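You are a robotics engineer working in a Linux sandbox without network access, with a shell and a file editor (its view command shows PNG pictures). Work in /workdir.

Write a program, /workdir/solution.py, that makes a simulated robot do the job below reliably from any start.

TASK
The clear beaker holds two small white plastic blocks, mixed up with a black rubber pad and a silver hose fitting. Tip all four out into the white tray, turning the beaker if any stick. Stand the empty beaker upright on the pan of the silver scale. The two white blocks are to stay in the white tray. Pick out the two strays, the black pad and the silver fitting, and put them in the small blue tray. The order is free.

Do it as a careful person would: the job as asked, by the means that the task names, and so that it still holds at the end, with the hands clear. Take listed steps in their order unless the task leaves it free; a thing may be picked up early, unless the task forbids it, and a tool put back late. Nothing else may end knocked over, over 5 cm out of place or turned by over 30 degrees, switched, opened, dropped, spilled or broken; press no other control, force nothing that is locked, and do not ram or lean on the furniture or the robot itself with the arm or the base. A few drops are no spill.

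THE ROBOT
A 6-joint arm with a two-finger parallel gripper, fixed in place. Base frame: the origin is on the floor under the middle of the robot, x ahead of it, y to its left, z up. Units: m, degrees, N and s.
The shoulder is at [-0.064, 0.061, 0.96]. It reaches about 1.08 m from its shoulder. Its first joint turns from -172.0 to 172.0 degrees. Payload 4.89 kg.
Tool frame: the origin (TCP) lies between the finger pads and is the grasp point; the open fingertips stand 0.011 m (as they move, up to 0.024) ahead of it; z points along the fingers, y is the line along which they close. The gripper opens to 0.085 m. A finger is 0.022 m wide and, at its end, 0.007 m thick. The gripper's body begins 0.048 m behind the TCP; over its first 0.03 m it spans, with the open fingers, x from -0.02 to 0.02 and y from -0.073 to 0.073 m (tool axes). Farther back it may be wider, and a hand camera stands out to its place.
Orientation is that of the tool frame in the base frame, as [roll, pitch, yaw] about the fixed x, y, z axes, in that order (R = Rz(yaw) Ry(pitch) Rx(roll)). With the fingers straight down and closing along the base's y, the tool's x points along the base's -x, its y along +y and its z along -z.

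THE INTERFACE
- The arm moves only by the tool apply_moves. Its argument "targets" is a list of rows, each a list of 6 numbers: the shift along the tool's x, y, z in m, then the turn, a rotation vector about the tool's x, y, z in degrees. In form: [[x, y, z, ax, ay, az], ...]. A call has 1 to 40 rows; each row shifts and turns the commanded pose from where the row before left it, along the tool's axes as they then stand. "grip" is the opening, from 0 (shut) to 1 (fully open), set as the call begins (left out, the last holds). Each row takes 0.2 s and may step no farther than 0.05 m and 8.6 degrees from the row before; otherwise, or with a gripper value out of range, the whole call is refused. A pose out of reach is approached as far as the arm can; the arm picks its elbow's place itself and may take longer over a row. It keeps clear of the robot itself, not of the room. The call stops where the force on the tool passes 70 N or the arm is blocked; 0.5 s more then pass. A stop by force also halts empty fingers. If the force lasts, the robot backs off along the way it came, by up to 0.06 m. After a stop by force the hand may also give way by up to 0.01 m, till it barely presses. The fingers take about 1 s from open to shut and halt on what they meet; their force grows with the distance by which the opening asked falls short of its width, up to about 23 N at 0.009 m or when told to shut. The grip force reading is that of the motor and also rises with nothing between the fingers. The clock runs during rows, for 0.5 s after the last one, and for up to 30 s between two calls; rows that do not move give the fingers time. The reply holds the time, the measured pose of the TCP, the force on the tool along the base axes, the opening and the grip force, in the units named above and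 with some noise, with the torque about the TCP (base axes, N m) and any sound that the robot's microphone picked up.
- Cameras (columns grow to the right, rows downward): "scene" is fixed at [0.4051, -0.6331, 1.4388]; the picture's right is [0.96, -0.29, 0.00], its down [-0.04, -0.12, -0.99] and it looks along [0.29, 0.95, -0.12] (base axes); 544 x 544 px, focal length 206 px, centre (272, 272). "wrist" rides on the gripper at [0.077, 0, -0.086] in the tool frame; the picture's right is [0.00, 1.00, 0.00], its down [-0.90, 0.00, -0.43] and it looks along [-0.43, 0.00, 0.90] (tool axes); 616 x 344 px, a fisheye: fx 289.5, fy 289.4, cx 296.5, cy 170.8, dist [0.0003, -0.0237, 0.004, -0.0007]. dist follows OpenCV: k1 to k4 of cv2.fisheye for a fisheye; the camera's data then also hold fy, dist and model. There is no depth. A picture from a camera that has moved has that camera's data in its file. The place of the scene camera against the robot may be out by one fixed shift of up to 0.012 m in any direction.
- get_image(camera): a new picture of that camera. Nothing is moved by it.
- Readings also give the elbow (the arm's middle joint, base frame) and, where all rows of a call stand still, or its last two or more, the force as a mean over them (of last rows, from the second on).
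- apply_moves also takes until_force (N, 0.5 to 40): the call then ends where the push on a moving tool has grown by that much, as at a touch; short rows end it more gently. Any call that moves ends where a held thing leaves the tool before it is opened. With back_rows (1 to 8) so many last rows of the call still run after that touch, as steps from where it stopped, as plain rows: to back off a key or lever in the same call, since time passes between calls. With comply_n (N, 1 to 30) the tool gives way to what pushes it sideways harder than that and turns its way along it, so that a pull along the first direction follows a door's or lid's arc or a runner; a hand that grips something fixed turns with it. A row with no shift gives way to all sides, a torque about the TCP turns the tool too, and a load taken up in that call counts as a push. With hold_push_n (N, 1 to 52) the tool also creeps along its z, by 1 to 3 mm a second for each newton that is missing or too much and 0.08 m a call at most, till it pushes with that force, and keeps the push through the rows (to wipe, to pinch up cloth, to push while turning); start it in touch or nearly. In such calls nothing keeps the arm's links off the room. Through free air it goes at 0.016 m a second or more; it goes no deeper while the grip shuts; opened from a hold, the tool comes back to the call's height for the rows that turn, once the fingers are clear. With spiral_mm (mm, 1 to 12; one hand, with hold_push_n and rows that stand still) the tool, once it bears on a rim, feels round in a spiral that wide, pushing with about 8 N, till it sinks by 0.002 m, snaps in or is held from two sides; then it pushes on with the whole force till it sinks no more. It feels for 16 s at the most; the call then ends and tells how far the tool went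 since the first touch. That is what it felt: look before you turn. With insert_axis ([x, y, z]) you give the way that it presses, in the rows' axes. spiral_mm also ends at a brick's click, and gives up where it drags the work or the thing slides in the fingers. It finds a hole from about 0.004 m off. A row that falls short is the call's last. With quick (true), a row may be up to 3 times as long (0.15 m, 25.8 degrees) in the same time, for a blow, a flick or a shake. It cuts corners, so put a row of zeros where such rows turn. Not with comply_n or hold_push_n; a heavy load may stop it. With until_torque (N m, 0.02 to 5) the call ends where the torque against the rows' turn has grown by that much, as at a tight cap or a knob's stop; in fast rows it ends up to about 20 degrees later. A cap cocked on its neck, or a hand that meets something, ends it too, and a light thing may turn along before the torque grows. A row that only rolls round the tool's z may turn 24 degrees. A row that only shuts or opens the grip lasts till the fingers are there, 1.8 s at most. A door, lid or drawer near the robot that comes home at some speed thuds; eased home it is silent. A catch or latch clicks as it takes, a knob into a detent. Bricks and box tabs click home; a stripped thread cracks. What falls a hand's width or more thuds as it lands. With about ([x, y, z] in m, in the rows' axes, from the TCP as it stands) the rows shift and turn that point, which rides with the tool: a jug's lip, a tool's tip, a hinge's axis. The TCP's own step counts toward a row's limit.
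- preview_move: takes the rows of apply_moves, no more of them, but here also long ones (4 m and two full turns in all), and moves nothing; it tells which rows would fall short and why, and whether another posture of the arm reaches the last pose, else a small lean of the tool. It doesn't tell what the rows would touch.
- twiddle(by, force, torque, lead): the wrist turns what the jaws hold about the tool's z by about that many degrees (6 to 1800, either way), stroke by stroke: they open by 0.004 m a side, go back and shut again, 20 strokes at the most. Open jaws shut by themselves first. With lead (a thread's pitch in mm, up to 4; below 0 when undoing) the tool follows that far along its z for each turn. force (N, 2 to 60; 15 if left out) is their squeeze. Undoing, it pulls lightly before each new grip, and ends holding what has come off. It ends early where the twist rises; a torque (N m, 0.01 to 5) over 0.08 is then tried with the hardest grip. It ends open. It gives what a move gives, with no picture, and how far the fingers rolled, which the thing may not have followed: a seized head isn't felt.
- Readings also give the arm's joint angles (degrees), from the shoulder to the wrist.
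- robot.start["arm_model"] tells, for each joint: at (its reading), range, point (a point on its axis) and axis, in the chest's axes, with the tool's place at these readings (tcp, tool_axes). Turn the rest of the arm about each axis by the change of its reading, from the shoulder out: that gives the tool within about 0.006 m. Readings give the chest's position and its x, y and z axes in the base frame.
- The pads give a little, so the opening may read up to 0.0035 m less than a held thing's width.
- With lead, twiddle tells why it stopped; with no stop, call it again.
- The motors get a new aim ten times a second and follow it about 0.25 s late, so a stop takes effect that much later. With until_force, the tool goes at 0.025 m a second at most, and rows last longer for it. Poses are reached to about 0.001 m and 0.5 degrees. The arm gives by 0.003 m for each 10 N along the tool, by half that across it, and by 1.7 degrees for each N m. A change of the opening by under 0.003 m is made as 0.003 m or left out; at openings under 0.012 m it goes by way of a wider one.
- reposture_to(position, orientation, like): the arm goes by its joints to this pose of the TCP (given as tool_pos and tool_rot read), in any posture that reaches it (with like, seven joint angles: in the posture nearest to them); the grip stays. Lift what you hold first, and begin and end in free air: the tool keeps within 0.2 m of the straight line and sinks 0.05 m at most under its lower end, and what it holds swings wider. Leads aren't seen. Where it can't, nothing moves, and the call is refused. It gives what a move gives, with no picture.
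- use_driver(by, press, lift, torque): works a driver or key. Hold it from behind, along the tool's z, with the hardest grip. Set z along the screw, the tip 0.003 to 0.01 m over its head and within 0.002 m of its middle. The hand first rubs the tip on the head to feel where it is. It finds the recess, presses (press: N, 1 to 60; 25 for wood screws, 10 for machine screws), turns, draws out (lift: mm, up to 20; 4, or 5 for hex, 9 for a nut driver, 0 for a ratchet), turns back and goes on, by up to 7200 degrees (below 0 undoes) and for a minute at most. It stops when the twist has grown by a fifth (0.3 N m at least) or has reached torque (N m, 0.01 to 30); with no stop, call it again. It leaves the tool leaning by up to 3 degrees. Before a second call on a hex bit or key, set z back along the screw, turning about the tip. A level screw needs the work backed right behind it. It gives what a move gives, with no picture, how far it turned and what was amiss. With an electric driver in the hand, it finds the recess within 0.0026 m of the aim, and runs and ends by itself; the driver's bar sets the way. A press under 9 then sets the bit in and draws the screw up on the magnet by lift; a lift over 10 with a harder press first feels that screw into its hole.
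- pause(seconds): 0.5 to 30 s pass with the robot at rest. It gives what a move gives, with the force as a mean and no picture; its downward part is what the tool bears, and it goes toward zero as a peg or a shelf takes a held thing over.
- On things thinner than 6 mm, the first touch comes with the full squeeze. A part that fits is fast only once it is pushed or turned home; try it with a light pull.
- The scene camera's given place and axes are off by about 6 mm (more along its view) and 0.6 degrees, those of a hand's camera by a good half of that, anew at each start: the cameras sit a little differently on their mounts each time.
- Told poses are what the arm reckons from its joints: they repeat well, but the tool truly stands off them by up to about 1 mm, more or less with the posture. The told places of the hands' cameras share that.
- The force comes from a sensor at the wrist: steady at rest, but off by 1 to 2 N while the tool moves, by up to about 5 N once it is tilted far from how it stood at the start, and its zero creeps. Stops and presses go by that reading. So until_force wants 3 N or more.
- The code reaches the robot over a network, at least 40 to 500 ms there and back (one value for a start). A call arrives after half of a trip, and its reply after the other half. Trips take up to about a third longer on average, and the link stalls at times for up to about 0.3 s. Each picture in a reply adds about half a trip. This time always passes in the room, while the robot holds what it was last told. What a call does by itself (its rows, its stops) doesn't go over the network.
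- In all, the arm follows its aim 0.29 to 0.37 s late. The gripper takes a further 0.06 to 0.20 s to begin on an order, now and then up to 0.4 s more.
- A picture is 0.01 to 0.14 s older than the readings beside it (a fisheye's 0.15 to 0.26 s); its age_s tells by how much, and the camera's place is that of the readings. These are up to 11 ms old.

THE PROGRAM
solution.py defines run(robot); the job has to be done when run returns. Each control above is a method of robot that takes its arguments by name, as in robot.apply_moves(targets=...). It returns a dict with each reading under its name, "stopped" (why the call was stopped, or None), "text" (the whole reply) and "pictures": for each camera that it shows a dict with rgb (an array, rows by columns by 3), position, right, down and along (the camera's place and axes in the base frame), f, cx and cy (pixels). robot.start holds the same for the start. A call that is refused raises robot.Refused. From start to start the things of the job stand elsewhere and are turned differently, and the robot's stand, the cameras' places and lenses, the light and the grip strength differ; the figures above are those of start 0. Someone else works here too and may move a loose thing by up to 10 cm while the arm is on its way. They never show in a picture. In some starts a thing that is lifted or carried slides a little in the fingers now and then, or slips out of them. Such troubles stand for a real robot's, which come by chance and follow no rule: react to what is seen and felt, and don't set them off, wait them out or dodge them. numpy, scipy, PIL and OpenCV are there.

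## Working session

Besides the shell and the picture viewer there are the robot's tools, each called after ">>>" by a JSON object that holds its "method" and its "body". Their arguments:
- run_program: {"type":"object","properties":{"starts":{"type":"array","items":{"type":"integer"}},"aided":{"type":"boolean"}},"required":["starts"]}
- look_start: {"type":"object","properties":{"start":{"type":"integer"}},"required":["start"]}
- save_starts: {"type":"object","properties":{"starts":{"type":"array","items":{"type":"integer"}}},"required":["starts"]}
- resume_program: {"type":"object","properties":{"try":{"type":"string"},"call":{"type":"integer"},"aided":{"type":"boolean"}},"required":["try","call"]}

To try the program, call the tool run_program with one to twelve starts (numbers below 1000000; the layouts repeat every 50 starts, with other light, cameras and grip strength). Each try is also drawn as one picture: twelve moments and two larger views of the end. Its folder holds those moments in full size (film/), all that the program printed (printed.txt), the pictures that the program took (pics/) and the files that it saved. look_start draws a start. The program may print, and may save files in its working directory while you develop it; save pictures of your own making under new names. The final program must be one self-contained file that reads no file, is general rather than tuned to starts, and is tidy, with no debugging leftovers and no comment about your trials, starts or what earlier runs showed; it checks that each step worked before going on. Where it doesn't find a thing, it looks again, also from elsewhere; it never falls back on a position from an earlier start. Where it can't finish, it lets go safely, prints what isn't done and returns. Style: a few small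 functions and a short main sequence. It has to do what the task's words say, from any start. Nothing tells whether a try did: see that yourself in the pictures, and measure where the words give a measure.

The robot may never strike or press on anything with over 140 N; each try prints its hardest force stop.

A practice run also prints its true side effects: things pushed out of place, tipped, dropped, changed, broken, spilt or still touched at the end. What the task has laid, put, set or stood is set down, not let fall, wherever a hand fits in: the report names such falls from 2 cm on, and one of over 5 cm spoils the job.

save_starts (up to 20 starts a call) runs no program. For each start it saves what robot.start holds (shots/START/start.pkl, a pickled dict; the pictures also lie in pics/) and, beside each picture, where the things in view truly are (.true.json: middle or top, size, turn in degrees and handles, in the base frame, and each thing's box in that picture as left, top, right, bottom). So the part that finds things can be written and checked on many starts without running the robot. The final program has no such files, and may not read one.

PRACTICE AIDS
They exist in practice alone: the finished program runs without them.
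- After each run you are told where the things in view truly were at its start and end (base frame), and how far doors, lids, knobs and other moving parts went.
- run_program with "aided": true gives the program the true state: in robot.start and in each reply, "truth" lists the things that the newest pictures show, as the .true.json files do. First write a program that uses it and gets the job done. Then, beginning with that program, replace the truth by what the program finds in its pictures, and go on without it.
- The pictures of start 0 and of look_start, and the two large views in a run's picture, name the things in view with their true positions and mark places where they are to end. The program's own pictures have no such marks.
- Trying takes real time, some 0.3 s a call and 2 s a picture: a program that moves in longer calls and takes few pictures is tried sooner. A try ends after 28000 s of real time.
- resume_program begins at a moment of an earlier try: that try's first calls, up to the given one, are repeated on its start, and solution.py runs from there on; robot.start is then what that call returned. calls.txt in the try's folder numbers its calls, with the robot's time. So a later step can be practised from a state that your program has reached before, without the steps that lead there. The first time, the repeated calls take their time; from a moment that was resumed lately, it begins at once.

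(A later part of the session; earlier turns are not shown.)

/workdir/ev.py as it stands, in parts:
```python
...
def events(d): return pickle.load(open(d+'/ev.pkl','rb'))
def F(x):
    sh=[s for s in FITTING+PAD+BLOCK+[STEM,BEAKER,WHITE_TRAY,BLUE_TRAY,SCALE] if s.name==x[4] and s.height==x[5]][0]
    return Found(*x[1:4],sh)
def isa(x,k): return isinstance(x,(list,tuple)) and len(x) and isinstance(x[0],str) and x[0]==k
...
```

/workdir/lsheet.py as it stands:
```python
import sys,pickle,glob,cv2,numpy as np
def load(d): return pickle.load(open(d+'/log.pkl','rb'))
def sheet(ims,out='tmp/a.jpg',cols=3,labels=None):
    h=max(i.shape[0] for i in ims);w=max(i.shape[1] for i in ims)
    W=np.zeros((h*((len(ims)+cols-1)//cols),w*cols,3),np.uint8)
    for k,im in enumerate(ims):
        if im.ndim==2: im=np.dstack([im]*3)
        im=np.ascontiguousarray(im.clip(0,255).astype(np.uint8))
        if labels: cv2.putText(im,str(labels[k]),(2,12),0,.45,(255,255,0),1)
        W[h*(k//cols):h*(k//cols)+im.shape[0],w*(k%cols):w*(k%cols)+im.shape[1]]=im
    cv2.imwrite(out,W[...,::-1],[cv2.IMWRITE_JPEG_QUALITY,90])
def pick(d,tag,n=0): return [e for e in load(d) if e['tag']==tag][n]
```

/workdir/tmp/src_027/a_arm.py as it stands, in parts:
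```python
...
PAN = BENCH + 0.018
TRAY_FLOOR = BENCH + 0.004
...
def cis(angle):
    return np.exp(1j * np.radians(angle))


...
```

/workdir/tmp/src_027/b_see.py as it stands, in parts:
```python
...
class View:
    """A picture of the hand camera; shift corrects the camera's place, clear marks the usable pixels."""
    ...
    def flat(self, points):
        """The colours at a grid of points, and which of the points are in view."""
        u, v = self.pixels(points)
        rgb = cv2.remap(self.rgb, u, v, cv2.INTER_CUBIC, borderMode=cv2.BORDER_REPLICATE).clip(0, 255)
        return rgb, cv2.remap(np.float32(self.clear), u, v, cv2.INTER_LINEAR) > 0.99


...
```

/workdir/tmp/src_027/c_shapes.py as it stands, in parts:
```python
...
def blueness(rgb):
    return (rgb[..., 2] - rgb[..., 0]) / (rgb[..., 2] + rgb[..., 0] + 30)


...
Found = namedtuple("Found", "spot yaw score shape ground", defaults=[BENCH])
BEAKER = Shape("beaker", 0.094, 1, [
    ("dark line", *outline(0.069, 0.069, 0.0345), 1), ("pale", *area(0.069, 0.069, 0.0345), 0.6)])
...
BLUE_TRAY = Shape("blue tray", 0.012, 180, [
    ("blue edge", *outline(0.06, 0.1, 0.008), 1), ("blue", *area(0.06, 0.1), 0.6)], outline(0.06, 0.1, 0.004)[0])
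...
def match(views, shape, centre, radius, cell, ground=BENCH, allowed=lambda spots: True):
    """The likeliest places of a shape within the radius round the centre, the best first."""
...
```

```bash
cd /workdir && cat src/g_*.py src/h_*.py; cat harness.py; cat t_blob.py; cat build.sh
```

```text
# ---------------------------------------------------------------- the strays

TIP = 0.0235  # how far the nearly shut fingertips stand ahead of the TCP
OVERHEAD = [Viewpoint(0.18, 180, 20), Viewpoint(0.24, 180, 25), Viewpoint(0.32)]
SIDEWAYS = [Viewpoint(0.2, 180, 20, 0.12), Viewpoint(0.2, 180, 45), Viewpoint(0.2, 180, 20, -0.12)]
OVER_BLUE = [Viewpoint(0.17, 180, 20, aim=10), Viewpoint(0.28, 180, 20, aim=10)]
STRAYS, BLOCKS = ["fitting", "pad"], ["block", "block"]
MOVES = 16  # the most picks and drags that the sorting may take


@persistent
def look_into_tray(arm, eye, names):
    """The white tray and the named parts in it; looks from the sides for those that don't show from above."""
    arm.grip(OPEN)
    tray = eye.locate(WHITE_TRAY, OVERHEAD)
    parts = parts_in(eye.last, tray, names)
    for viewpoint in SIDEWAYS:
        if lacking(names, parts):
            parts = parts_in(eye.look(tray.spot, BENCH + WHITE_TRAY.height, viewpoint), tray, names, parts)
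    return tray, parts


def on_bench(eye, guess):
    """A closer sight of a part, if the bench was bare there at first and it shows at one spot from two sides."""
    maps = evidence(eye.first_sweep, ["black", "collar"], guess.spot, 4, 0.002, BENCH + guess.shape.height)[1]
    if max(values.real.max() for values in maps.values()) > 0.5:
        return None
    views = [eye.look(guess.spot, BENCH, Viewpoint(0.22, 180, 20, aside)) for aside in (-0.07, 0, 0.07)]
    sights = [part for view in views for part in candidates(view, guess.shape.name, guess.spot, 0.004)[:1]
              if part.score > 0.4 and abs(part.spot - guess.spot) < 0.004]
    return best_first(sights)[0] if len(sights) > 1 else None


def find_lost(eye):
    """A stray that has fallen on the bench round the two trays."""
    white, blue = eye.places["white tray"], eye.places["blue tray"]
    for spot in np.linspace(white.spot, blue.spot, int(abs(blue.spot - white.spot) / 0.1) + 2):
        view = eye.look(spot, BENCH, OVERHEAD[1])
        for guess in best_first(part for name in STRAYS for part in candidates(view, name, spot, 0.14)):
            outside = box_distance(within(blue, guess.spot), 0.03 + 0.05j) > 0
            if outside and guess.score > 0.5 and (part := on_bench(eye, guess)):
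                return part
    raise Trouble("a stray shows neither in a tray nor on the bench")


def pointing_down(arm, eye, spot, angle, height):
    """The fingertips at a height over the spot, closing along the angle, the camera toward the bench's free front."""
    heading = arm.bearing(spot)
    away = heading + np.clip(wrap(eye.places["scale"].yaw + 90 - heading), -60, 60)
    roll = heading - away + wrap(away - angle - 90, 180)
    return arm.least_lean(placing((0, 0, TIP), Pose(spot, height, heading, lean, roll)) for lean in range(0, 31, 3))


def lower(arm, pose, opening):
    """Brings the fingers down into the tray; False if they touched something on the way."""
    arm.travel(raised(pose, 0.05), BENCH + 0.13)
    arm.grip(opening)
    arm.go(raised(pose, 0.034), pace=0.5)
    return arm.feel(pose) or arm.pose.z < pose.z + 0.004


def drag_free(arm, eye, drag):
    """Lays a fingertip lightly on a part, and slides, rolls or topples it away from the wall."""
    if not lower(arm, pointing_down(arm, eye, drag.spot, drag.closing, TRAY_FLOOR + 0.003), drag.opening):
        arm.follow(arm.path([raised(arm.pose, 0, STROKE * cis(drag.angle))], 0.07), hold_push_n=2)
    arm.go(raised(arm.pose, 0.05), pace=0.5)


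def pick(arm, eye, grip):
    low = pointing_down(arm, eye, grip.spot, grip.angle, grip.part.ground + grip.height)
    if not lower(arm, low, grip.opening):
        raise Trouble("the fingers did not get down between the parts")
    arm.grip(0)
    if not 0.002 < arm.width < max(grip.width, 0.005) + 0.0013:
        arm.grip(arm.width + 0.006)
        raise Trouble("the fingers did not close on one part alone")
    arm.taken = low
    arm.go(raised(low, 0.043), pace=0.4)


def set_down(arm, low):
    """Opens only a little, for the blue tray is hardly wider than the fingers."""
    arm.travel(raised(low, 0.035))
    arm.feel(low)
    arm.grip(max(arm.width + 0.006, 0.02))
    arm.go(placing((0, 0, 0.05), arm.pose), pace=0.5)
    arm.grip(OPEN)


def move_aside(arm, eye, grip, spot):
    pick(arm, eye, grip)
    set_down(arm, raised(arm.taken, 0, spot - grip.spot))


def move_to_blue(arm, eye, grip):
    """Sets the stray down in a free half of the blue tray."""
    pick(arm, eye, grip)
    position, turn = frame(arm.taken)
    along = grip.part.shape.body.real
    middle = grip.part.spot + (along.min() + along.max()) / 2 * cis(grip.part.yaw)
    held = turn.inv().apply([middle.real, middle.imag, grip.part.ground + 0.007] - position)
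    blue = eye.locate(BLUE_TRAY, OVER_BLUE)
    covered = covered_in(eye.last, blue)
    spot = min(blue.spot + np.array([-0.021j, 0.021j]) * cis(blue.yaw),
               key=lambda s: max(sum(np.sum(abs(patch - s) < 0.022) for patch in covered), 30) - arm.radius(s))
    poses = (Pose(spot, TRAY_FLOOR + 0.008 + 0.00012 * lean, arm.bearing(spot) + 10, lean, 180)
             for lean in range(20, 56, 5))
    set_down(arm, arm.least_lean(placing(held, pose) for pose in poses))


def moves(eye, strays, parts, tray):
    """What may be done next, the most promising first: take a stray, else make room for the fingers."""
    things = [*parts, tray, eye.places["blue tray"]]
    inside = [stray for stray in strays if stray in parts]
    near = [part for part in parts if part not in strays and any(abs(part.spot - s.spot) < 0.04 for s in inside)]
    yield from ((move_to_blue, grip) for grip in best_grips(strays, things, 0.001))
    yield from ((move_aside, grip, free_spot(grip, parts, tray)) for grip in best_grips(near, things, 0.0005))
    yield from ((drag_free, drag) for turn in zip(*(drags(stray, things, tray) for stray in inside)) for drag in turn)
    yield from ((move_to_blue, grip) for stray in strays for grip in grips(stray, things) if grip.merit > -0.002)


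def next_move(arm, eye, left, tried):
    """Looks for the strays that are left, and chooses the best move that has not been tried yet."""
    tray, parts = look_into_tray(arm, eye, left + BLOCKS)
    strays = [part for part in parts if part.shape.name in left] or [find_lost(eye)]
    for action, move, *args in moves(eye, strays, parts, tray):
        local = within(tray, move.spot)
        if all(abs(local - spot) > 0.003 or abs(wrap(move.angle - angle, 180)) > 12 for spot, angle in tried):
            tried.append((local, move.angle))
            return action, move, *args
    raise Trouble(f"there is no way to grip the {strays[0].shape.name}")


@persistent
def count_in_blue(arm, eye):
    """How many parts lie in the blue tray; two that touch make one large patch."""
    blue = eye.locate(BLUE_TRAY, OVER_BLUE)
    return sum(1 + (len(patch) > 360) for patch in covered_in(eye.last, blue))


def sort_strays(arm, eye):
    left, count, tried = STRAYS, 0, []
    while count < len(STRAYS):
        if len(tried) == MOVES:
            raise Trouble("a stray could not be moved")
        action, move, *args = next_move(arm, eye, left, tried)
        try:
            action(arm, eye, move, *args)
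        except Trouble:
            let_go(arm, eye)
        if action is move_to_blue:
            before, count = count, count_in_blue(arm, eye)
            left = lacking(STRAYS, [move.part]) if count > before else left


# ---------------------------------------------------------------- the job

def pour_rest(arm, eye):
    if len(look_into_tray(arm, eye, STRAYS + BLOCKS)[1]) < 4:
        pour(arm, eye, True)
        weigh(arm, eye)


def check_blocks(arm, eye):
    if len(look_into_tray(arm, eye, BLOCKS)[1]) < 2:
        raise Trouble("a block does not show in the white tray")


def run(robot):
    arm = Arm(robot)
    eye = Eye(arm)
    steps = [("tip the beaker out", pour),
             ("stand it on the scale", weigh),
             ("get all four parts into the white tray", pour_rest),
             ("move the strays to the blue tray", sort_strays),
             ("leave just the two blocks in the white tray", check_blocks),
             ("leave the beaker on the pan", weigh)]
    try:
        while steps:
            steps[0][1](arm, eye)
            steps.pop(0)
    except (Trouble, robot.Refused) as trouble:
        print(f"Stopped, because {trouble}. Not done:", "; ".join(name for name, _ in steps))
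    with suppress(Trouble, robot.Refused):
        let_go(arm, eye)
        arm.go(raised(arm.pose, 0.1))


# ======== dev harness (not part of the final program)
import pickle, sys, traceback
LOG=[];EV=[]
NAMES={'beaker':'lab beaker','white tray':'weighing tray','blue tray':'spacer tray','scale':'bench scale pan','pad':'spare clamp pad','fitting':'hose fitting','block':'guide block'}
TRUE={}
def chain():
    f=sys._getframe(2);o=[]
    while f and f.f_code.co_name!='run':
        n=f.f_code.co_name
        if n[0] not in '<_': o.append(n)
        f=f.f_back
    return '/'.join(o[::-1])
def _note(r):
    for k,n in NAMES.items():
        for t in r.get('truth',[]):
            if t['name']==n and (k=='scale' or 'centre' in t):
                p=t.get('centre',t.get('top'));s=complex(p[0],p[1])
                if k=='scale': s-=.017j*cis(t['yaw'])
                TRUE[k]=(s,t['yaw'])
class _Robot:
    def __init__(s,r): s.r=r;s.start=r.start;s.Refused=r.Refused;s.last=r.start;s.n=0;_note(r.start)
    def apply_moves(s,**k):
        r=s.last=s.r.apply_moves(**k);s.n+=1
        EV.append(dict(kind='move',n=s.n,at=chain(),rows=len(k['targets']),opt={a:b for a,b in k.items() if a!='targets'},text=r['text'] if r['stopped'] or 'sound' in r['text'] else '',
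            **{a:r[a] for a in('t','stopped','tool_pos','tool_rot','width','ft_force','joint angles')}))
        return r
    def get_image(s,camera):
        r=s.r.get_image(camera=camera);_note(r);s.n+=1;at=chain()
        LOG.append(dict(tag='fan' if 'sweep' in at else at,n=s.n,pic=r['pictures'][camera],truth=r.get('truth',[]),p=np.array(s.last['tool_pos']),
            R=Rotation.from_euler('xyz',s.last['tool_rot'],degrees=True).as_matrix(),width=s.last['width'],t=s.last['t']))
        return r
    def __getattr__(s,a): return getattr(s.r,a)
def _spy(name):
    f=globals()[name]
    def _g(*a,**k):
        e=dict(kind=name,at=chain(),pic=len(LOG)-1,args=[x for x in a if isinstance(x,(Grip,Drag,Found,float,int,complex,str))]);EV.append(e)
        try: e['out']=out=f(*a,**k)
        except Trouble as t: e['out']='Trouble '+str(t);raise
        return out
    globals()[name]=_g
_match=match
def match(views,shape,centre,radius,*a,**k):
    out=_match(views,shape,centre,radius,*a,**k)
    if shape.name in('beaker','white tray','blue tray','scale'):
        T=TRUE.get(shape.name);e=dict(kind='match',name=shape.name,at=chain(),pic=len(LOG)-1,nviews=len(views),out=[f[:3] for f in out],true=T,centre=centre,args=a[:2]);EV.append(e)
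        if ASSIST and T and (not out or abs(out[0].spot-T[0])>(.03 if len(views)>1 else .008) or (len(views)==1 and out[0].score<SURE)):
            e['assisted']=True;out=[Found(*T,.9,shape,a[1] if len(a)>1 else BENCH)]+out
    return out
for _n in('parts_in','pick','shove_apart','move_aside','drag_free','set_down','take_beaker','pour','stand_beaker','calibrate','check_hold','shows_through_beaker','find_lost','on_bench','covered_in','plan_pour','is_on_pan'):
    if _n in globals(): _spy(_n)
def _init(self,msg):
    Exception.__init__(self,msg);at=chain()
    if 'finds' not in at: print('trouble:',str(msg)[:90]);EV.append(dict(kind='trouble',at=at,pic=len(LOG)-1,args=[],out=str(msg)))
Trouble.__init__=_init
_run=run
def run(robot):
    try: _run(_Robot(robot))
    except Exception: traceback.print_exc(file=sys.stdout)
    finally:
        def plain(x):
            if isinstance(x,Found) and x.shape.name=='fitting' and x.shape.period==60: return ('Found',*x[:3],x.shape.name,x.shape.height)
            if isinstance(x,Found): return ('Found',*x[:3],x.shape.name,x.shape.height)
            if isinstance(x,Grip): return ('Grip',*x[:-1],plain(x.part))
            if isinstance(x,Drag): return ('Drag',*x)
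            if isinstance(x,dict): return {k:plain(v) for k,v in x.items()}
            if isinstance(x,(list,tuple)): return [plain(v) for v in x]
            return x
        pickle.dump(LOG,open('log.pkl','wb'));pickle.dump(plain(EV),open('ev.pkl','wb'))
from ev import *
import collections
rows=collections.Counter();allb=[]
for d in sorted(glob.glob('runs/02[1-9]*_start*')):
    try: E=events(d)
    except Exception: continue
    if not any(e['kind']=='covered_in' for e in E) or not any(e['kind']=='calibrate' for e in E): continue
    L=load(d);cal=[e for e in E if e['kind']=='calibrate'][0]['out'];out=[]
    for e in E:
        if e['kind']=='covered_in' and ('covered_area' in e['at'] or 'count' in e['at']):
            tray=F([x for x in e['args'] if isa(x,'Found')][0]);s=covered_in(View(L[e['pic']]['pic'],*cal),tray)
            q=(s-tray.spot)/cis(tray.yaw)*1000;m=np.zeros((89,49),bool);m[np.int32(q.imag+44.5),np.int32(q.real+24.5)]=1
            lab,n=ndimage.label(ndimage.binary_dilation(m,iterations=2));a=sorted((int(x) for x in ndimage.sum(m,lab,range(1,n+1))),reverse=True)
            if not out or a!=out[-1]: out.append(a)
    print(d[5:].replace('_start',':'),str(out[:4]).replace(' ',''),end='  ')
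#!/bin/bash
# build.sh final | dev | assist
cd /workdir; cat src/[a-z]_*.py > solution.py
[ "$1" = dev ] && { echo "ASSIST=False" >> solution.py; cat harness.py >> solution.py; }
[ "$1" = assist ] && { echo "ASSIST=True" >> solution.py; cat harness.py >> solution.py; }
python -c "import solution" && wc -l solution.py
```

```bash
cd /workdir && cat ev.py && cat mkres.py && cat t_end.py && ls runs | tr '\n' ' '
```

```text
from dev import *
def events(d): return pickle.load(open(d+'/ev.pkl','rb'))
def F(x):
    sh=[s for s in FITTING+PAD+BLOCK+[STEM,BEAKER,WHITE_TRAY,BLUE_TRAY,SCALE] if s.name==x[4] and s.height==x[5]][0]
    return Found(*x[1:4],sh)
def isa(x,k): return isinstance(x,(list,tuple)) and len(x) and isinstance(x[0],str) and x[0]==k
def story(d,full=False):
    E=events(d);[e.update(i=i) for i,e in enumerate(E)];print('\n==',d)
    for e in E:
        k=e['kind']
        if k=='move':
            if e['stopped'] or full and e['opt']: print(f"   #{e['n']} t{e['t']:.0f} {e['at']} {e['opt']} z{e['tool_pos'][2]:.4f} w{e['width']*1000:.1f} f{np.array(e['ft_force'])} {(e['stopped'] or '')[:60]}")
        elif k=='match':
            T=e['true'];o=e['out']
            if full or e.get('assisted'): print(f"   match {e['name']} pic{e['pic']} {'ASSIST' if e.get('assisted') else ''}",[(round(float(x[2]),2),round(abs(x[0]-T[0])*1000) if T else None) for x in o[:2]])
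        elif k=='parts_in':
            print(f"\n  parts pic{e['pic']}",' '.join(f"{x[4]}{x[5]*1000:.0f}:{x[3]:.2f}" for x in e.get('out',[])),end=';')
        elif k!='calibrate':
            g=[f"{x[7][4]} merit{x[1]*1000:.1f} w{x[4]*1000:.0f} o{x[5]*1000:.0f}" for x in e['args'] if isa(x,'Grip')]
            g+=["drag" for x in e['args'] if isa(x,'Drag')]
            o=e.get('out')
            if not isinstance(o,str):
                if k=='covered_in': o=[len(x) for x in o] if isinstance(o,list) else len(o)
                if k=='plan_pour': o=round(o[0][0][2]-np.angle(o[0][0][0]-.06,deg=True))
                if k=='pick': o=[round(m['width']*1000,1) for m in E[e['i']:] if m['kind']=='move' and m['opt'].get('grip')==0][0]
            if o is not None or g or full: print(' ',k,*g,'' if o is None else o,end=';' if not full else '\n')
def trays(d,which=None):
    E=events(d);L=load(d);cal=[e for e in E if e['kind']=='calibrate'][0]['out'];ims=[];lab=[]
    for i,e in enumerate(E):
        if e['kind']=='parts_in':
            nxt=[x for x in E[i+1:] if x['kind'] in('pick','drag_free','shove_apart','parts_in')][:1]
            gs=[(Grip if isa(x,'Grip') else Drag)(*x[1:]) for n in nxt for x in n['args'] if isa(x,'Grip') or isa(x,'Drag')]
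            tray=F([x for x in e['args'] if isa(x,'Found')][0])
            ims.append(draw_parts(View(L[e['pic']]['pic'],*cal),tray,[F(x) for x in e['out']],gs,cell=.0005))
            lab.append(f"{d.split('start')[-1]} p{e['pic']} "+(f"{nxt[0]['kind']} {nxt[0].get('out') if isinstance(nxt[0].get('out'),str) else ''}"[:42] if nxt and nxt[0]['kind']!='parts_in' else ''))
    return ims[:which],lab[:which]
if __name__=='__main__':
    ims=[];lab=[]
    for d in sys.argv[2:]:
        story(d,'f' in sys.argv[1])
        if 'p' in sys.argv[1]:
            a,b=trays(d);ims+=a;lab+=b
    if ims: sheet(ims,'tmp/a.jpg',5,lab)
# mkres.py RUN [k] [testfile]: solution.py that resumes at the k-th parts_in picture; prints the call number
import sys,pickle,subprocess,re
run=sys.argv[1];k=int(sys.argv[2]) if len(sys.argv)>2 else 0
E=pickle.load(open(f'runs/{run}/ev.pkl','rb'));L=pickle.load(open(f'runs/{run}/log.pkl','rb'))
pic=[e for e in E if e['kind']=='parts_in'][k]['pic']
lines=[l for l in open(f'runs/{run}/calls.txt') if 'get_image' in l]
subprocess.run(['./build.sh','dev'])
test=open(sys.argv[3]).read() if len(sys.argv)>3 else 'def TEST(arm,eye):\n    sort_strays(arm,eye);check_blocks(arm,eye);print("done")\n'
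open('solution.py','a').write(f'\nRES={run!r};PIC={pic}\n'+test+open('resume.py').read())
print(lines[pic].strip()[:60])
from ev import *
ims=[];lab=[]
for d in sys.argv[1:]:
    E=events(d);L=load(d);cal=[e for e in E if e['kind']=='calibrate'][0]['out'];row=[]
    for name,z,nx,ny,c in(('white tray',.812,100,90,.00075),('blue tray',.809,50,90,.00065),('beaker',.818,90,90,.0016)):
        m=[e for e in E if e['kind']=='match' and e['name']==name and e['nviews']==1 and e['out']][-1];v=View(L[m['pic']]['pic'],*cal)
        s=m['out'][0][0]+(np.arange(-nx,nx)[None]+1j*np.arange(-ny,ny)[:,None])*c*cis(m['out'][0][1])
        row.append(np.uint8(v.flat(np.dstack([s.real,s.imag,np.full(s.shape,z)]))[0]))
    ims.append(np.ascontiguousarray(np.hstack(row)));lab.append(d[5:])
sheet(ims,'tmp/b.jpg',3,lab)
002_start1 004_start1 005_start20 006_start0 006_start13 006_start16 006_start2 006_start20 006_start22 006_start3 006_start4 007_start0 007_start20 008_start1 008_start13 008_start16 008_start22 008_start24 008_start30 008_start36 008_start5 008_start7 008_start9 009_start22 010_start10 010_start11 010_start12 010_start13 010_start14 010_start22 010_start6 010_start8 011_start14 012_start14 013_start0 013_start15 013_start17 013_start18 013_start19 013_start2 013_start3 013_start4 014_start0 014_start18 014_start19 015_start0 016_start7 017_start19 018_start18 019_start0 019_start15 019_start16 019_start19 019_start22 019_start4 020_start22 021_start11 021_start12 021_start16 021_start22 021_start5 021_start6 022_start16 023_start16 024_start21 024_start23 024_start24 024_start25 024_start26 024_start27 024_start28 024_start29 025_start30 025_start31 025_start32 025_start33 025_start34 025_start35 025_start36 025_start37 025_start38 025_start39 026_start34 026_start50 026_start51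 026_start52 026_start53 026_start57 026_start58 026_start59 026_start60 026_start63 026_start64 026_start70 027_start104 027_start105 027_start106 027_start111 027_start112 027_start115 027_start116 027_start117 027_start118 027_start119 027_start121 027_start122 028_start105 029_start105 030_start111 031_start123 031_start124 031_start125 031_start126 031_start127 031_start128 031_start129 031_start130 031_start131 031_start132 031_start133 031_start135 
```

```bash
cd /workdir && cat > t_bset.py <<'E'
from ev import *
out=[]
for d in sorted(glob.glob('runs/02[1-9]*_start*')+glob.glob('runs/03*_start*')):
    try: E=events(d)
    except Exception: continue
    if not any(e['kind']=='covered_in' for e in E) or not any(e['kind']=='calibrate' for e in E): continue
    L=load(d);cal=[e for e in E if e['kind']=='calibrate'][0]['out'];seen=set()
    for e in E:
        if e['kind']=='covered_in' and e['pic'] not in seen:
            seen.add(e['pic'])
            tray=F([x for x in e['args'] if isa(x,'Found')][0])
            out.append(dict(d=d[5:].replace('_start',':'),at=e['at'],pic=L[e['pic']]['pic'],cal=cal,tray=tray[:3],k=e['pic'],w=L[e['pic']]['width']))
pickle.dump(out,open('tmp/bset.pkl','wb'));print(len(out))
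import collections;print(collections.Counter(o['at'] for o in out))
E
python t_bset.py; python ev.py x runs/031_start132 runs/031_start129 runs/031_start124; cat dev.py | head -60
```

```text
277
Counter({'sort_strays/move_to_blue': 126, 'sort_strays/attempts/covered_area': 121, 'sort_strays/attempts/count_in_blue': 24, 'TEST/sort_strays/move_to_blue': 3, 'TEST/sort_strays/attempts/count_in_blue': 3})

== runs/031_start132
  plan_pour -68;  shows_through_beaker True;   #62 t168 attempts/weigh/stand_beaker/feel/follow {'until_force': 4} z0.8845 w70.3 f[-1.5  2.6  0.7] stopped in row 22: the force on the tool changed by as much 
  is_on_pan True;
  parts pic19 fitting23:0.95 pad6:0.81 block10:0.97 block10:0.95;
  parts pic20 fitting23:0.94 pad6:0.74 block10:0.97 block10:0.95;  pick fitting merit5.1 w17 o26 15.5;  covered_in [];  covered_in [];
  parts pic23 pad6:0.65 block10:0.97 block10:0.96;
  parts pic24 pad6:0.65 block10:0.97 block10:0.96;
  parts pic25 pad6:0.65 block10:0.97 block10:0.96;
  parts pic26 pad6:0.65 block10:0.97 block10:0.96;  pick pad merit2.1 w30 o39 30.4;  covered_in [];   #119 t309 sort_strays/move_to_blue/set_down/feel/follow {'until_force': 4} z0.8504 w30.4 f[0.5 0.9 0.7] stopped in row 10: the force on the tool changed by as much 
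  covered_in [212];
  parts pic29 block10:0.97 block10:0.95;
  parts pic30 block10:0.97 block10:0.95;
  parts pic31 block10:0.97 block10:0.95;
  parts pic32 block10:0.97 block10:0.95;  find_lost Trouble a stray shows neither in a tray nor on the bench;  trouble a stray shows neither in a tray nor on the bench;
== runs/031_start129
  take_beaker Trouble stopped in row 11: the held thing left the tool; the commanded pose is now the measured one;   #42 t101 attempts/pour/take_beaker/go/follow {} z0.9675 w36.5 f[ 0.4 -3.3 -4.1] stopped in row 11: the held thing left the tool; the command
  trouble stopped in row 11: the held thing left the tool; the commanded pose is now the measured one;   #55 t125 attempts/pour/past_beaker/locate/look/travel/go/follow {} z1.0434 w8.3 f[ 0.1 -0.4 -0.5] stopped in row 9: the held thing left the tool; the commande
  trouble stopped in row 9: the held thing left the tool; the commanded pose is now the measured one;  take_beaker Trouble the beaker is not where it was;  trouble the beaker is not where it was;  plan_pour -74;  shows_through_beaker True;   #147 t289 attempts/weigh/stand_beaker/feel/follow {'until_force': 4} z0.8841 w69.6 f[ 0.4 -2.3 -1.8] stopped in row 22: the force on the tool changed by as much 
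  is_on_pan True;
  parts pic41 fitting7:0.90 pad6:0.94 block10:0.96 block17:0.93;
  parts pic42 fitting7:0.91 pad6:0.94 block10:0.96 block17:0.95;  pick pad merit4.4 w14 o23 14.1;  covered_in [];   #176 t362 sort_strays/move_to_blue/set_down/feel/follow {'until_force': 4} z0.8309 w14.1 f[ 0.8 -0.8 -0.9] stopped in row 14: the force on the tool changed by as much 
  covered_in [231];
  parts pic45 fitting7:0.91 block10:0.97 block17:0.94;  pick fitting merit2.8 w22 o31 23.2;  covered_in [220];   #197 t408 sort_strays/move_to_blue/set_down/feel/follow {'until_force': 4} z0.8345 w23.2 f[ 0.3 -0.2 -1. ] stopped in row 14: the force on the tool changed by as much 
  covered_in [223, 305];
  parts pic48 block10:0.96 block17:0.94;  is_on_pan True;
== runs/031_start124
  plan_pour -68;  shows_through_beaker True;   #62 t163 attempts/weigh/stand_beaker/feel/follow {'until_force': 4} z0.8877 w67.6 f[ 0.9 -1.3  1. ] stopped in row 22: the force on the tool changed by as much 
  is_on_pan False;  trouble the beaker is off the middle of the pan;  is_on_pan False;   #99 t237 attempts/weigh/stand_beaker/feel/follow {'until_force': 4} z0.8873 w67.6 f[ 0.7 -1.1  1.4] stopped in row 22: the force on the tool changed by as much 
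  is_on_pan True;
  parts pic28 fitting7:0.87 pad6:0.95 block10:0.97 block10:0.96;
  parts pic29 fitting7:0.87 pad6:0.82 block10:0.97 block10:0.95;  pick pad merit4.7 w14 o23 14.1;  covered_in [];  covered_in [210];
  parts pic32 fitting7:0.85 block10:0.97 block10:0.96;  pick fitting merit2.2 w15 o21 16.0;  covered_in [206];  covered_in [207, 291];
  parts pic35 block10:0.97 block10:0.97;  is_on_pan True;import glob,sys,time,pickle
for f in sorted(glob.glob('/workdir/src/[a-z]_*.py')): exec(compile(open(f).read(),f,'exec'))
from lsheet import *
np.set_printoptions(precision=1,suppress=True,linewidth=170)
NAMES={'beaker':'lab beaker','white tray':'weighing tray','blue tray':'spacer tray','scale':'bench scale pan','pad':'spare clamp pad','fitting':'hose fitting','block':'guide block'}
def truths(e,k):
    out=[]
    for t in e['truth']:
        if t['name']==NAMES[k] and (k=='scale' or 'centre' in t):
            p=t.get('centre',t.get('top'));s=complex(p[0],p[1])
            if k=='scale': s-=.017j*cis(t['yaw'])
            out.append((s,t['yaw'],p[2],t.get('tilt')))
    return out
def truth(L,k):
    for e in L:
        t=truths(e,k)
        if t: return t[0]
def calib(L):
    fan=[e for e in L if e['tag'] in('fan','start')]
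    w=fan[-1]['pic'];A=np.array([w['right'],w['down'],w['along']])
    R=A.T@np.array([[0,1,0],[-.9027,0,-.4302],[-.4302,0,.9027]]);p=w['position']-R@[.0768,0,-.0859]
    return calibrate([e['pic'] for e in fan],p,Rotation.from_matrix(R))
def draw_parts(v,tray,parts,gs=(),cell=.0004,half=.08,z=.811):
    n=int(half/cell);st=np.arange(-n,n+1)*cell
    S=tray.spot+(st[None]+1j*st[:,None])*cis(tray.yaw)
    im=np.ascontiguousarray(v.flat(np.dstack([S.real,S.imag,np.full(S.shape,z)]))[0].astype(np.uint8))
    def px(p):
        q=(np.atleast_1d(p)-tray.spot)/cis(tray.yaw)/cell;return np.int32(np.c_[q.real+n,q.imag+n].round())
    for p in parts:
        col={'fitting':(0,0,255),'pad':(255,0,0),'block':(0,160,0)}[p.shape.name]
        cv2.polylines(im,[cv2.convexHull(px(footprint(p)))],True,col,1)
        cv2.putText(im,f'{p.score:.2f}',tuple(int(x) for x in px(p.spot)[0]+[15,-15]),0,.4,col,1)
    for g in gs:
        if isinstance(g,Drag):
            cv2.polylines(im,[px(g.spot+cis(g.closing)*((.007+g.opening/2)*np.array([1,-1,-1,1])+.011j*np.array([1,1,-1,-1])))],True,(255,128,0),1);cv2.polylines(im,[px(g.spot+cis(g.angle)*np.array([0,.022]))],False,(255,128,0),1);continue
        for s in(-1,1):
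            c=g.spot+cis(g.angle)*(s*(g.opening/2+np.array([0,.012,.012,0]))+.011j*np.array([1,1,-1,-1]))
            cv2.polylines(im,[px(c)],True,(200,0,200),1)
        cv2.putText(im,f'{g.merit*1000:.1f}',tuple(int(x) for x in px(g.spot)[0]+[-30,40]),0,.45,(200,0,200),1)
    return im
```

```bash
cd /workdir && python - <<'E'
from ev import *
E=events('runs/031_start129')
for e in E:
    if e['kind']=='move' and 30<e['n']<62: print(e['n'],round(e['t']),e['at'][9:],e['rows'],e['opt'],np.round(e['tool_pos'],3).tolist(),round(e['width']*1000,1),e['ft_force'],e['text'][-200:].replace('\n',' | ') if e['text'] else '')
    if e['kind']=='match' and e['name']=='beaker': print('   match',e['pic'],e['at'][9:],[(np.round(x[0],3),round(float(x[2]),2)) for x in e['out'][:2]])
E
ls runs/031_start129 runs/031_start129/film; cat runs/031_start129/printed.txt
```

```text
   match 9 survey/finds [(np.complex128(0.575+0.062j), 0.68), (np.complex128(0.053-0.762j), 0.35)]
32 84 survey/finds/locate/look/travel/go/follow 10 {} [0.554, 0.06, 1.107] 85.1 [0.5, 0.3, -0.2] 
33 85 survey/finds/locate/look/view/picture 1 {} [0.554, 0.06, 1.107] 85.1 [0.3, 0.2, 0.0] 
   match 10 survey/finds/locate [(np.complex128(0.576+0.062j), 0.88), (np.complex128(0.637-0.056j), 0.21)]
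35 86 pour/take_beaker/grip 1 {'grip': 1.0} [0.554, 0.06, 1.107] 85.1 [0.5, 0.5, -0.3] 
36 88 pour/take_beaker/locate/look/travel/go/follow 7 {} [0.602, 0.065, 0.968] 85.1 [0.0, 0.1, -0.2] 
37 89 pour/take_beaker/locate/look/view/picture 1 {} [0.602, 0.065, 0.969] 85.1 [0.1, 0.3, -0.1] 
   match 11 pour/take_beaker/locate [(np.complex128(0.578+0.061j), 0.85), (np.complex128(0.694+0.006j), 0.21)]
39 93 pour/take_beaker/go/follow 14 {} [0.537, 0.083, 0.894] 85.1 [0.7, -4.8, -3.7] 
40 96 pour/take_beaker/feel/follow 12 {'until_force': 4} [0.575, 0.063, 0.866] 85.1 [0.1, -4.6, -3.9] 
41 98 pour/take_beaker/grip 1 {'grip': 0.0} [0.575, 0.063, 0.866] 69.6 [0.3, -4.5, -4.2] 
42 101 pour/take_beaker/go/follow 15 {} [0.575, 0.063, 0.968] 36.5 [0.4, -3.3, -4.1] 0] | chest position: [0.0001, -0.0001, 0.9599] | chest axes: [[1.0, 0.0, 0.0], [0.0, 1.0, 0.0], [0.0, 0.0, 1.0]] | stopped in row 11: the held thing left the tool; the commanded pose is now the measured one
43 102 let_go/go/follow 2 {} [0.574, 0.063, 0.97] 0.0 [0.4, -3.6, -3.4] 
44 104 let_go/grip 1 {'grip': 1.0} [0.575, 0.063, 0.97] 84.8 [0.3, -3.7, -3.2] 
45 105 pour/take_beaker/grip 1 {'grip': 1.0} [0.575, 0.063, 0.97] 84.8 [0.3, -3.7, -3.1] 
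46 108 pour/take_beaker/locate/look/travel/go/follow 14 {} [0.602, 0.064, 0.968] 84.8 [0.1, 0.2, -0.6] 
47 109 pour/take_beaker/locate/look/view/picture 1 {} [0.602, 0.064, 0.968] 84.8 [0.2, 0.0, -0.5] 
   match 12 pour/take_beaker/locate [(np.complex128(0.578+0.056j), 0.89), (np.complex128(0.694+0.006j), 0.24)]
49 113 pour/take_beaker/go/follow 14 {} [0.538, 0.077, 0.895] 84.8 [0.5, -4.5, -3.9] 
50 116 pour/take_beaker/feel/follow 12 {'until_force': 4} [0.575, 0.058, 0.865] 84.8 [0.6, -4.7, -4.2] 
51 118 pour/take_beaker/grip 1 {'grip': 0.0} [0.575, 0.058, 0.865] 68.8 [0.3, -4.5, -3.9] 
52 122 pour/take_beaker/go/follow 15 {} [0.574, 0.058, 0.986] 68.8 [-0.1, -2.0, -3.8] 
53 122 pour/take_beaker/check_hold/view/picture 1 {} [0.574, 0.058, 0.986] 68.8 [0.0, -2.0, -3.7] 
55 125 pour/past_beaker/locate/look/travel/go/follow 10 {} [0.758, 0.162, 1.043] 8.3 [0.1, -0.4, -0.5]  [0.0002, -0.0001, 0.9599] | chest axes: [[1.0, 0.0001, 0.0], [-0.0001, 1.0, 0.0], [0.0, 0.0, 1.0]] | heard: thud | stopped in row 9: the held thing left the tool; the commanded pose is now the measured one
56 126 let_go/go/follow 2 {} [0.758, 0.162, 1.043] 0.0 [-0.1, -0.2, -0.8] 
57 128 let_go/grip 1 {'grip': 1.0} [0.758, 0.162, 1.043] 85.1 [-0.5, -0.3, -0.3] 
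58 129 survey/sweep/grip 1 {'grip': 1.0} [0.758, 0.162, 1.043] 85.1 [-0.1, -0.2, -0.4] 
59 135 survey/sweep/travel/go/follow 25 {} [0.175, 0.432, 1.199] 85.1 [0.3, 0.2, -0.3] 
60 136 survey/sweep/picture 1 {} [0.175, 0.432, 1.199] 85.1 [0.3, 0.5, -0.2] 
   match 22 pour/take_beaker/locate [(np.complex128(0.693+0.003j), 0.2), (np.complex128(0.694+0.072j), 0.17)]
   match 23 pour/take_beaker/locate [(np.complex128(0.695+0.06j), 0.2), (np.complex128(0.675+0.061j), 0.18)]
   match 24 pour/take_beaker/locate [(np.complex128(0.625-0.015j), 0.22), (np.complex128(0.696+0.098j), 0.2)]
   match 31 survey/finds [(np.complex128(0.76+0.077j), 0.59), (np.complex128(-0.019-0.831j), 0.3)]
   match 32 survey/finds/locate [(np.complex128(0.761+0.078j), 0.87), (np.complex128(0.743-0.042j), 0.23)]
   match 33 pour/take_beaker/locate [(np.complex128(0.763+0.077j), 0.86), (np.complex128(0.763-0.014j), 0.24)]
   match 40 weigh/is_on_pan/locate [(np.complex128(0.611+0.486j), 0.9), (np.complex128(0.675+0.403j), 0.22)]
   match 50 weigh/is_on_pan/locate [(np.complex128(0.611+0.487j), 0.91), (np.complex128(0.723+0.421j), 0.24)]
runs/031_start129:
calls.txt
ev.pkl
film
film.png
log.pkl
pics
printed.txt
solution.py

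runs/031_start129/film:
00_0s.png
01_18s.png
02_61s.png
03_98s.png
04_122s.png
05_145s.png
06_177s.png
07_215s.png
08_257s.png
09_334s.png
10_394s.png
11_443s.png
trouble: stopped in row 11: the held thing left the tool; the commanded pose is now the measured on
trouble: stopped in row 9: the held thing left the tool; the commanded pose is now the measured one
trouble: the beaker is not where it was
```

```bash
cd /workdir && python - <<'E'
from ev import *
E=events('runs/031_start124')
for e in E:
    if e['kind']=='match' and e['name'] in('beaker','scale'): print('   match',e['name'],e['pic'],e['at'][9:],[(np.round(x[0],3),round(float(x[1])),round(float(x[2]),2)) for x in e['out'][:1]])
    if e['kind']=='stand_beaker': print('stand',e['args'])
S=pickle.load(open('tmp/bset.pkl','rb'))
ims=[];lab=[]
def patch(o,z=TRAY_FLOOR+.005,c=.0005):
    tray=Found(*o['tray'],BLUE_TRAY);v=View(o['pic'],*o['cal'])
    s=tray.spot+np.add.outer(np.arange(-110,111)*1j,np.arange(-66,67))*c*cis(tray.yaw)
    return np.ascontiguousarray(np.uint8(v.flat(np.dstack([s.real,s.imag,np.full(s.shape,z)]))[0]))
for o in S:
    if o['d'] in('031:132',): ims.append(cv2.resize(patch(o),None,fx=2,fy=2));lab.append(f"{o['d']} {o['k']}")
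sheet(ims,'tmp/a.jpg',4,lab)
E
```

```text
   match scale 7 survey/finds [(np.complex128(0.422+0.749j), 315, 0.88)]
   match scale 8 survey/finds/locate [(np.complex128(0.425+0.749j), 315, 0.76)]
   match beaker 9 survey/finds [(np.complex128(0.545+0.4j), 1, 0.7)]
   match beaker 10 survey/finds/locate [(np.complex128(0.546+0.399j), 1, 0.81)]
   match beaker 11 pour/take_beaker/locate [(np.complex128(0.547+0.399j), 2, 0.89)]
   match scale 16 weigh/past_beaker/locate [(np.complex128(0.421+0.746j), 314, 0.6)]
stand [np.complex128(0.43357586520000285+0.7582925288073615j), 0.8180000000000001]
   match scale 17 weigh/is_on_pan/locate [(np.complex128(0.422+0.751j), 315, 0.7)]
   match beaker 18 weigh/is_on_pan/locate [(np.complex128(0.395+0.722j), 1, 0.67)]
   match beaker 19 weigh/is_on_pan/locate [(np.complex128(0.395+0.722j), 1, 0.9)]
   match scale 20 weigh/is_on_pan/locate [(np.complex128(0.424+0.749j), 315, 0.74)]
   match beaker 21 weigh/is_on_pan/locate [(np.complex128(0.395+0.722j), 0, 0.91)]
   match beaker 22 weigh/take_beaker/locate [(np.complex128(0.395+0.722j), 1, 0.89)]
   match scale 24 weigh/past_beaker/locate [(np.complex128(0.422+0.752j), 316, 0.13)]
   match scale 25 weigh/past_beaker/locate [(np.complex128(0.424+0.749j), 315, 0.6)]
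stand [np.complex128(0.4357031741392081+0.7610164755038962j), 0.8180000000000001]
   match scale 26 weigh/is_on_pan/locate [(np.complex128(0.422+0.751j), 315, 0.73)]
   match beaker 27 weigh/is_on_pan/locate [(np.complex128(0.441+0.765j), 3, 0.87)]
   match scale 36 weigh/is_on_pan/locate [(np.complex128(0.422+0.751j), 315, 0.72)]
   match beaker 37 weigh/is_on_pan/locate [(np.complex128(0.441+0.765j), 1, 0.91)]
```

View /workdir/tmp/a.jpg

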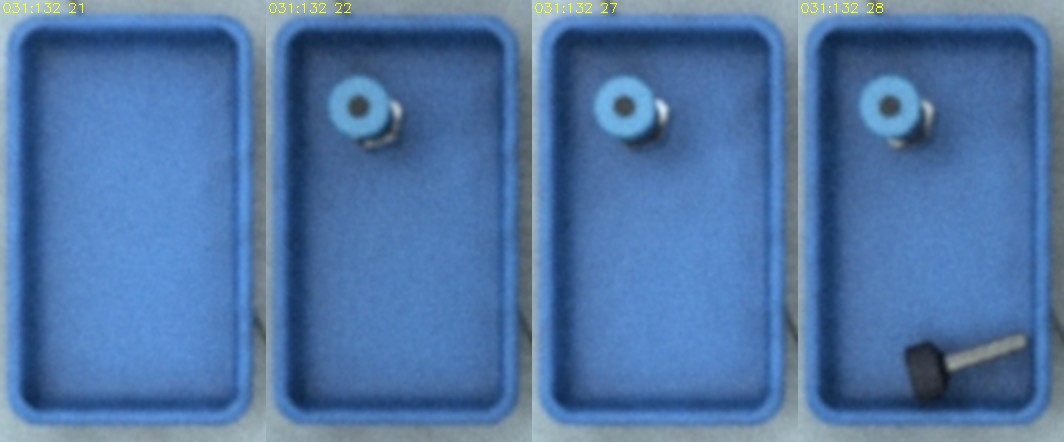

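```bash
cd /workdir && python - <<'E'
from ev import *
for d,a,b in(('runs/031_start124',58,70),('runs/031_start124',97,104)):
  E=events(d)
  for e in E:
    if e['kind']=='move' and a<e['n']<b: print(e['n'],round(e['t'],1),e['at'][9:],e['rows'],e['opt'],np.round(e['tool_pos'],4).tolist(),round(e['width']*1000,1),e['ft_force'],e['text'][-120:].replace('\n',' | ') if e['text'] else '')
  print()
import glob
for d in sorted(glob.glob('runs/02[1-9]*_start*')+glob.glob('runs/03*_start*')):
    try: E=events(d)
    except Exception: continue
    out=[];s=None
    for e in E:
        if e['kind']=='stand_beaker': s=e['args'][0];n=0
        if e['kind']=='move' and 'stand_beaker' in e['at']: hd=np.angle(s-complex(*e['tool_pos'][:2]),deg=True)
        if e['kind']=='match' and e['name']=='beaker' and s is not None and 'is_on_pan' in e['at'] and e['out']:
            q=(e['out'][0][0]-s)/cis(hd)*1000;out.append((round(q.real),round(q.imag)))
    if out: print(d[5:].replace('_start',':'),str(out).replace(' ',''),end='  ')
E
```

```text
59 149.1 weigh/past_beaker/locate/look/view/picture 1 {} [0.6023, 0.614, 1.037] 67.6 [-0.4, -0.2, -0.7] 
61 158.1 weigh/stand_beaker/travel/go/follow 14 {} [0.4296, 0.7543, 0.945] 67.6 [0.8, -1.2, -0.8] 
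62 163.0 weigh/stand_beaker/feel/follow 29 {'until_force': 4} [0.4308, 0.7553, 0.8877] 67.6 [0.9, -1.3, 1.0] on the tool changed by as much as was asked; the commanded pose now lies on the row's line, as far along as the tool got
63 164.4 weigh/stand_beaker/grip 1 {'grip': 1.0} [0.4308, 0.7553, 0.8877] 85.1 [1.2, -1.3, 0.5] 
64 166.5 weigh/stand_beaker/go/follow 7 {} [0.3987, 0.7189, 1.0023] 85.1 [0.5, -0.7, 0.1] 
65 169.2 weigh/is_on_pan/locate/look/travel/go/follow 10 {} [0.4122, 0.7277, 1.0318] 85.1 [-0.4, -0.5, 0.4] 
66 170.1 weigh/is_on_pan/locate/look/view/picture 1 {} [0.4122, 0.7277, 1.0317] 85.1 [-0.4, -0.6, 0.1] 
68 176.8 weigh/is_on_pan/locate/look/travel/go/follow 5 {} [0.4411, 0.7726, 0.9927] 85.1 [-0.4, -0.2, -0.1] 
69 177.7 weigh/is_on_pan/locate/look/view/picture 1 {} [0.441, 0.7726, 0.9928] 85.1 [-0.4, -0.1, 0.0] 

98 232.3 weigh/stand_beaker/travel/go/follow 14 {} [0.4328, 0.7576, 0.9444] 67.6 [1.4, -0.4, 0.1] 
99 237.3 weigh/stand_beaker/feel/follow 29 {'until_force': 4} [0.4335, 0.7581, 0.8873] 67.6 [0.7, -1.1, 1.4] on the tool changed by as much as was asked; the commanded pose now lies on the row's line, as far along as the tool got
100 238.7 weigh/stand_beaker/grip 1 {'grip': 1.0} [0.4335, 0.7581, 0.8873] 85.1 [0.9, -1.1, 1.1] 
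101 240.8 weigh/stand_beaker/go/follow 7 {} [0.4006, 0.7201, 1.0019] 85.1 [0.6, -0.3, 0.2] 
102 243.5 weigh/is_on_pan/locate/look/travel/go/follow 10 {} [0.415, 0.7311, 1.0313] 85.1 [-0.3, -0.4, -0.1] 
103 244.4 weigh/is_on_pan/locate/look/view/picture 1 {} [0.4151, 0.7312, 1.0313] 85.1 [-0.4, -0.5, -0.1] 

021:11 [(0,-2),(0,-2)]  021:12 [(0,0),(0,0)]  021:16 [(0,0),(0,-1)]  021:22 [(1,1),(1,1)]  021:5 [(1,0),(1,0)]  021:6 [(3,0),(3,0)]  024:21 [(1,1),(1,1)]  024:23 [(2,0),(2,0)]  024:24 [(-1,-1),(-1,-1)]  024:25 [(0,0),(0,0)]  024:26 [(0,0),(0,0),(0,-1)]  024:27 [(-4,-3),(-3,-2)]  024:28 [(0,-1),(0,-1)]  024:29 [(3,0),(3,0)]  025:30 [(0,-1),(0,-1)]  025:31 [(0,-1),(0,-1)]  025:32 [(0,-1),(0,-1)]  025:33 [(10,1),(10,1)]  025:34 [(-3,0),(-3,0)]  025:35 [(0,-1),(-1,-1)]  025:36 [(1,0),(1,0)]  025:37 [(1,1),(1,1)]  025:38 [(2,0),(2,-1)]  025:39 [(-1,1),(0,1)]  026:34 [(-2,0),(-2,0)]  026:50 [(1,-1),(1,-1)]  026:51 [(3,2),(3,2)]  026:52 [(-1,-1),(-1,-1)]  026:53 [(0,-1),(0,-1)]  026:57 [(5,1),(5,0)]  026:58 [(13,4),(13,4)]  026:59 [(1,-1),(1,-1)]  026:60 [(7,0),(6,0)]  026:63 [(1,0),(55,-109),(-73,-23),(-73,-23),(-1,0)]  026:64 [(-2,0),(-2,0)]  026:70 [(1,-1),(0,-1)]  027:104 [(0,-2),(0,-2)]  027:105 [(1,-1)]  027:106 [(0,0),(0,0)]  027:111 [(1,-1),(1,-1)]  027:112 [(0,0),(1,0)]  027:115 [(1,-1),(1,-1)]  027:116 [(-1,0),(-1,0)]  027:117 [(0,0),(0,0)]  027:118 [(3,1),(3,1)]  027:119 [(0,-1),(0,-1)]  027:121 [(2,1),(2,1)]  027:122 [(0,1),(0,1)]  031:123 [(1,-1),(1,-1)]  031:124 [(-53,5),(-53,5),(-52,5),(6,-2),(7,-2)]  031:125 [(0,0),(0,-1)]  031:126 [(-3,0),(-3,-1)]  031:127 [(1,-2),(1,-2)]  031:128 [(1,-2),(2,-2)]  031:129 [(-1,1),(-1,1)]  031:130 [(-1,-2),(-1,-2)]  031:131 [(0,-1),(0,-1)]  031:132 [(0,-1)]  031:133 [(0,1),(0,0)]  031:135 [(-1,-1),(-1,-1)]  
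```

```bash
cd /workdir && python - <<'E'
from ev import *
d='runs/031_start124';E=events(d);L=load(d);cal=[e for e in E if e['kind']=='calibrate'][0]['out']
for k in (17,18,19,20):
    o=match([View(L[k]['pic'],*cal)],BEAKER,.43+.755j,.1,.0015,PAN)
    print(k,L[k]['t'],[(np.round(x.spot,3),round(x.score,2)) for x in o[:2]])
sheet([np.ascontiguousarray(L[k]['pic']['rgb']) for k in (17,20)],'tmp/a.jpg',2,['17','20'])
E
```

```text
17 170.1 [(np.complex128(0.437+0.764j), np.float64(0.84)), (np.complex128(0.36+0.708j), np.float64(0.2))]
18 177.7 [(np.complex128(0.395+0.722j), np.float64(0.66)), (np.complex128(0.496+0.685j), np.float64(0.2))]
19 180.6 [(np.complex128(0.395+0.722j), np.float64(0.89)), (np.complex128(0.484+0.676j), np.float64(0.22))]
20 185.7 [(np.complex128(0.394+0.722j), np.float64(0.89)), (np.complex128(0.356+0.714j), np.float64(0.19))]
```

View /workdir/tmp/a.jpg

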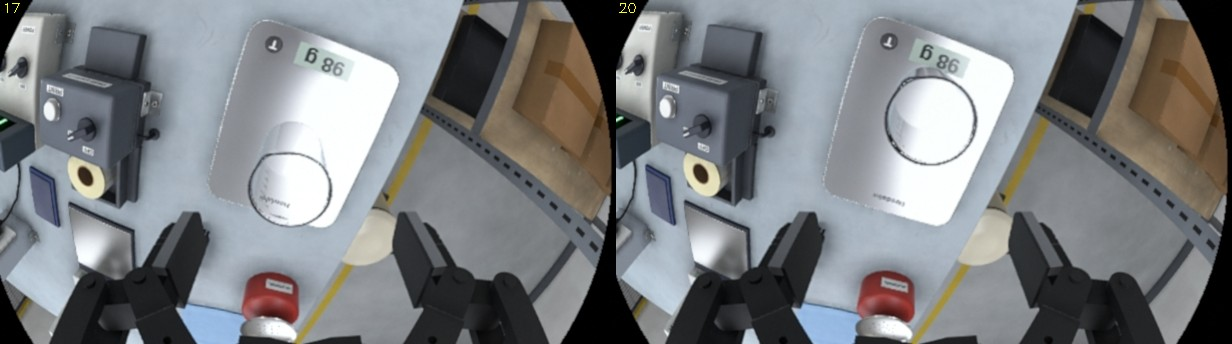

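```bash
cd /workdir && cat > t_b3.py <<'E'
from ev import *
S=pickle.load(open('tmp/bset.pkl','rb'))
def flat(o):
    tray=Found(*o['tray'],BLUE_TRAY);v=View(o['pic'],*o['cal'])
    spots = tray.spot + np.add.outer(np.arange(-44, 45) * 1j, np.arange(-24, 25)) * 0.001 * cis(tray.yaw)
    return v.flat(np.dstack([spots.real, spots.imag, np.full(spots.shape, TRAY_FLOOR + 0.005)]))[0]
def tealness(rgb):
    red, green, blue = np.moveaxis(rgb, -1, 0)
    t=(green - red) / (abs(blue - red) + 1);return t-np.median(t)
if __name__=='__main__':
    ims=[];lab=[];emp=[]
    first=set()
    for o in S:
        rgb=flat(o);t=tealness(rgb)
        if o['d'] not in first and o['at'].startswith('sort'):
            first.add(o['d']);emp.append((o['d'],[int(ndimage.binary_opening(t>th).sum()) for th in (.04,.06,.08,.1)]))
        good=blueness(rgb)>.6*np.median(blueness(rgb))
        n=ndimage.binary_opening((t>.08)&good).sum()
        if n>60:
            ims.append(cv2.resize(np.hstack([np.uint8(rgb),np.dstack([np.uint8(np.clip(t*600+60,0,255))]*3)]),None,fx=2,fy=2));lab.append(f"{o['d']} {np.median(t[ndimage.binary_opening((t>.08)&good)]):.2f}")
    print([e for e in emp if e[1][1]>0]);print(len(ims))
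    sheet(ims[:35],'tmp/a.jpg',7,lab)
E
python t_b3.py
```

```text
[]
31
```

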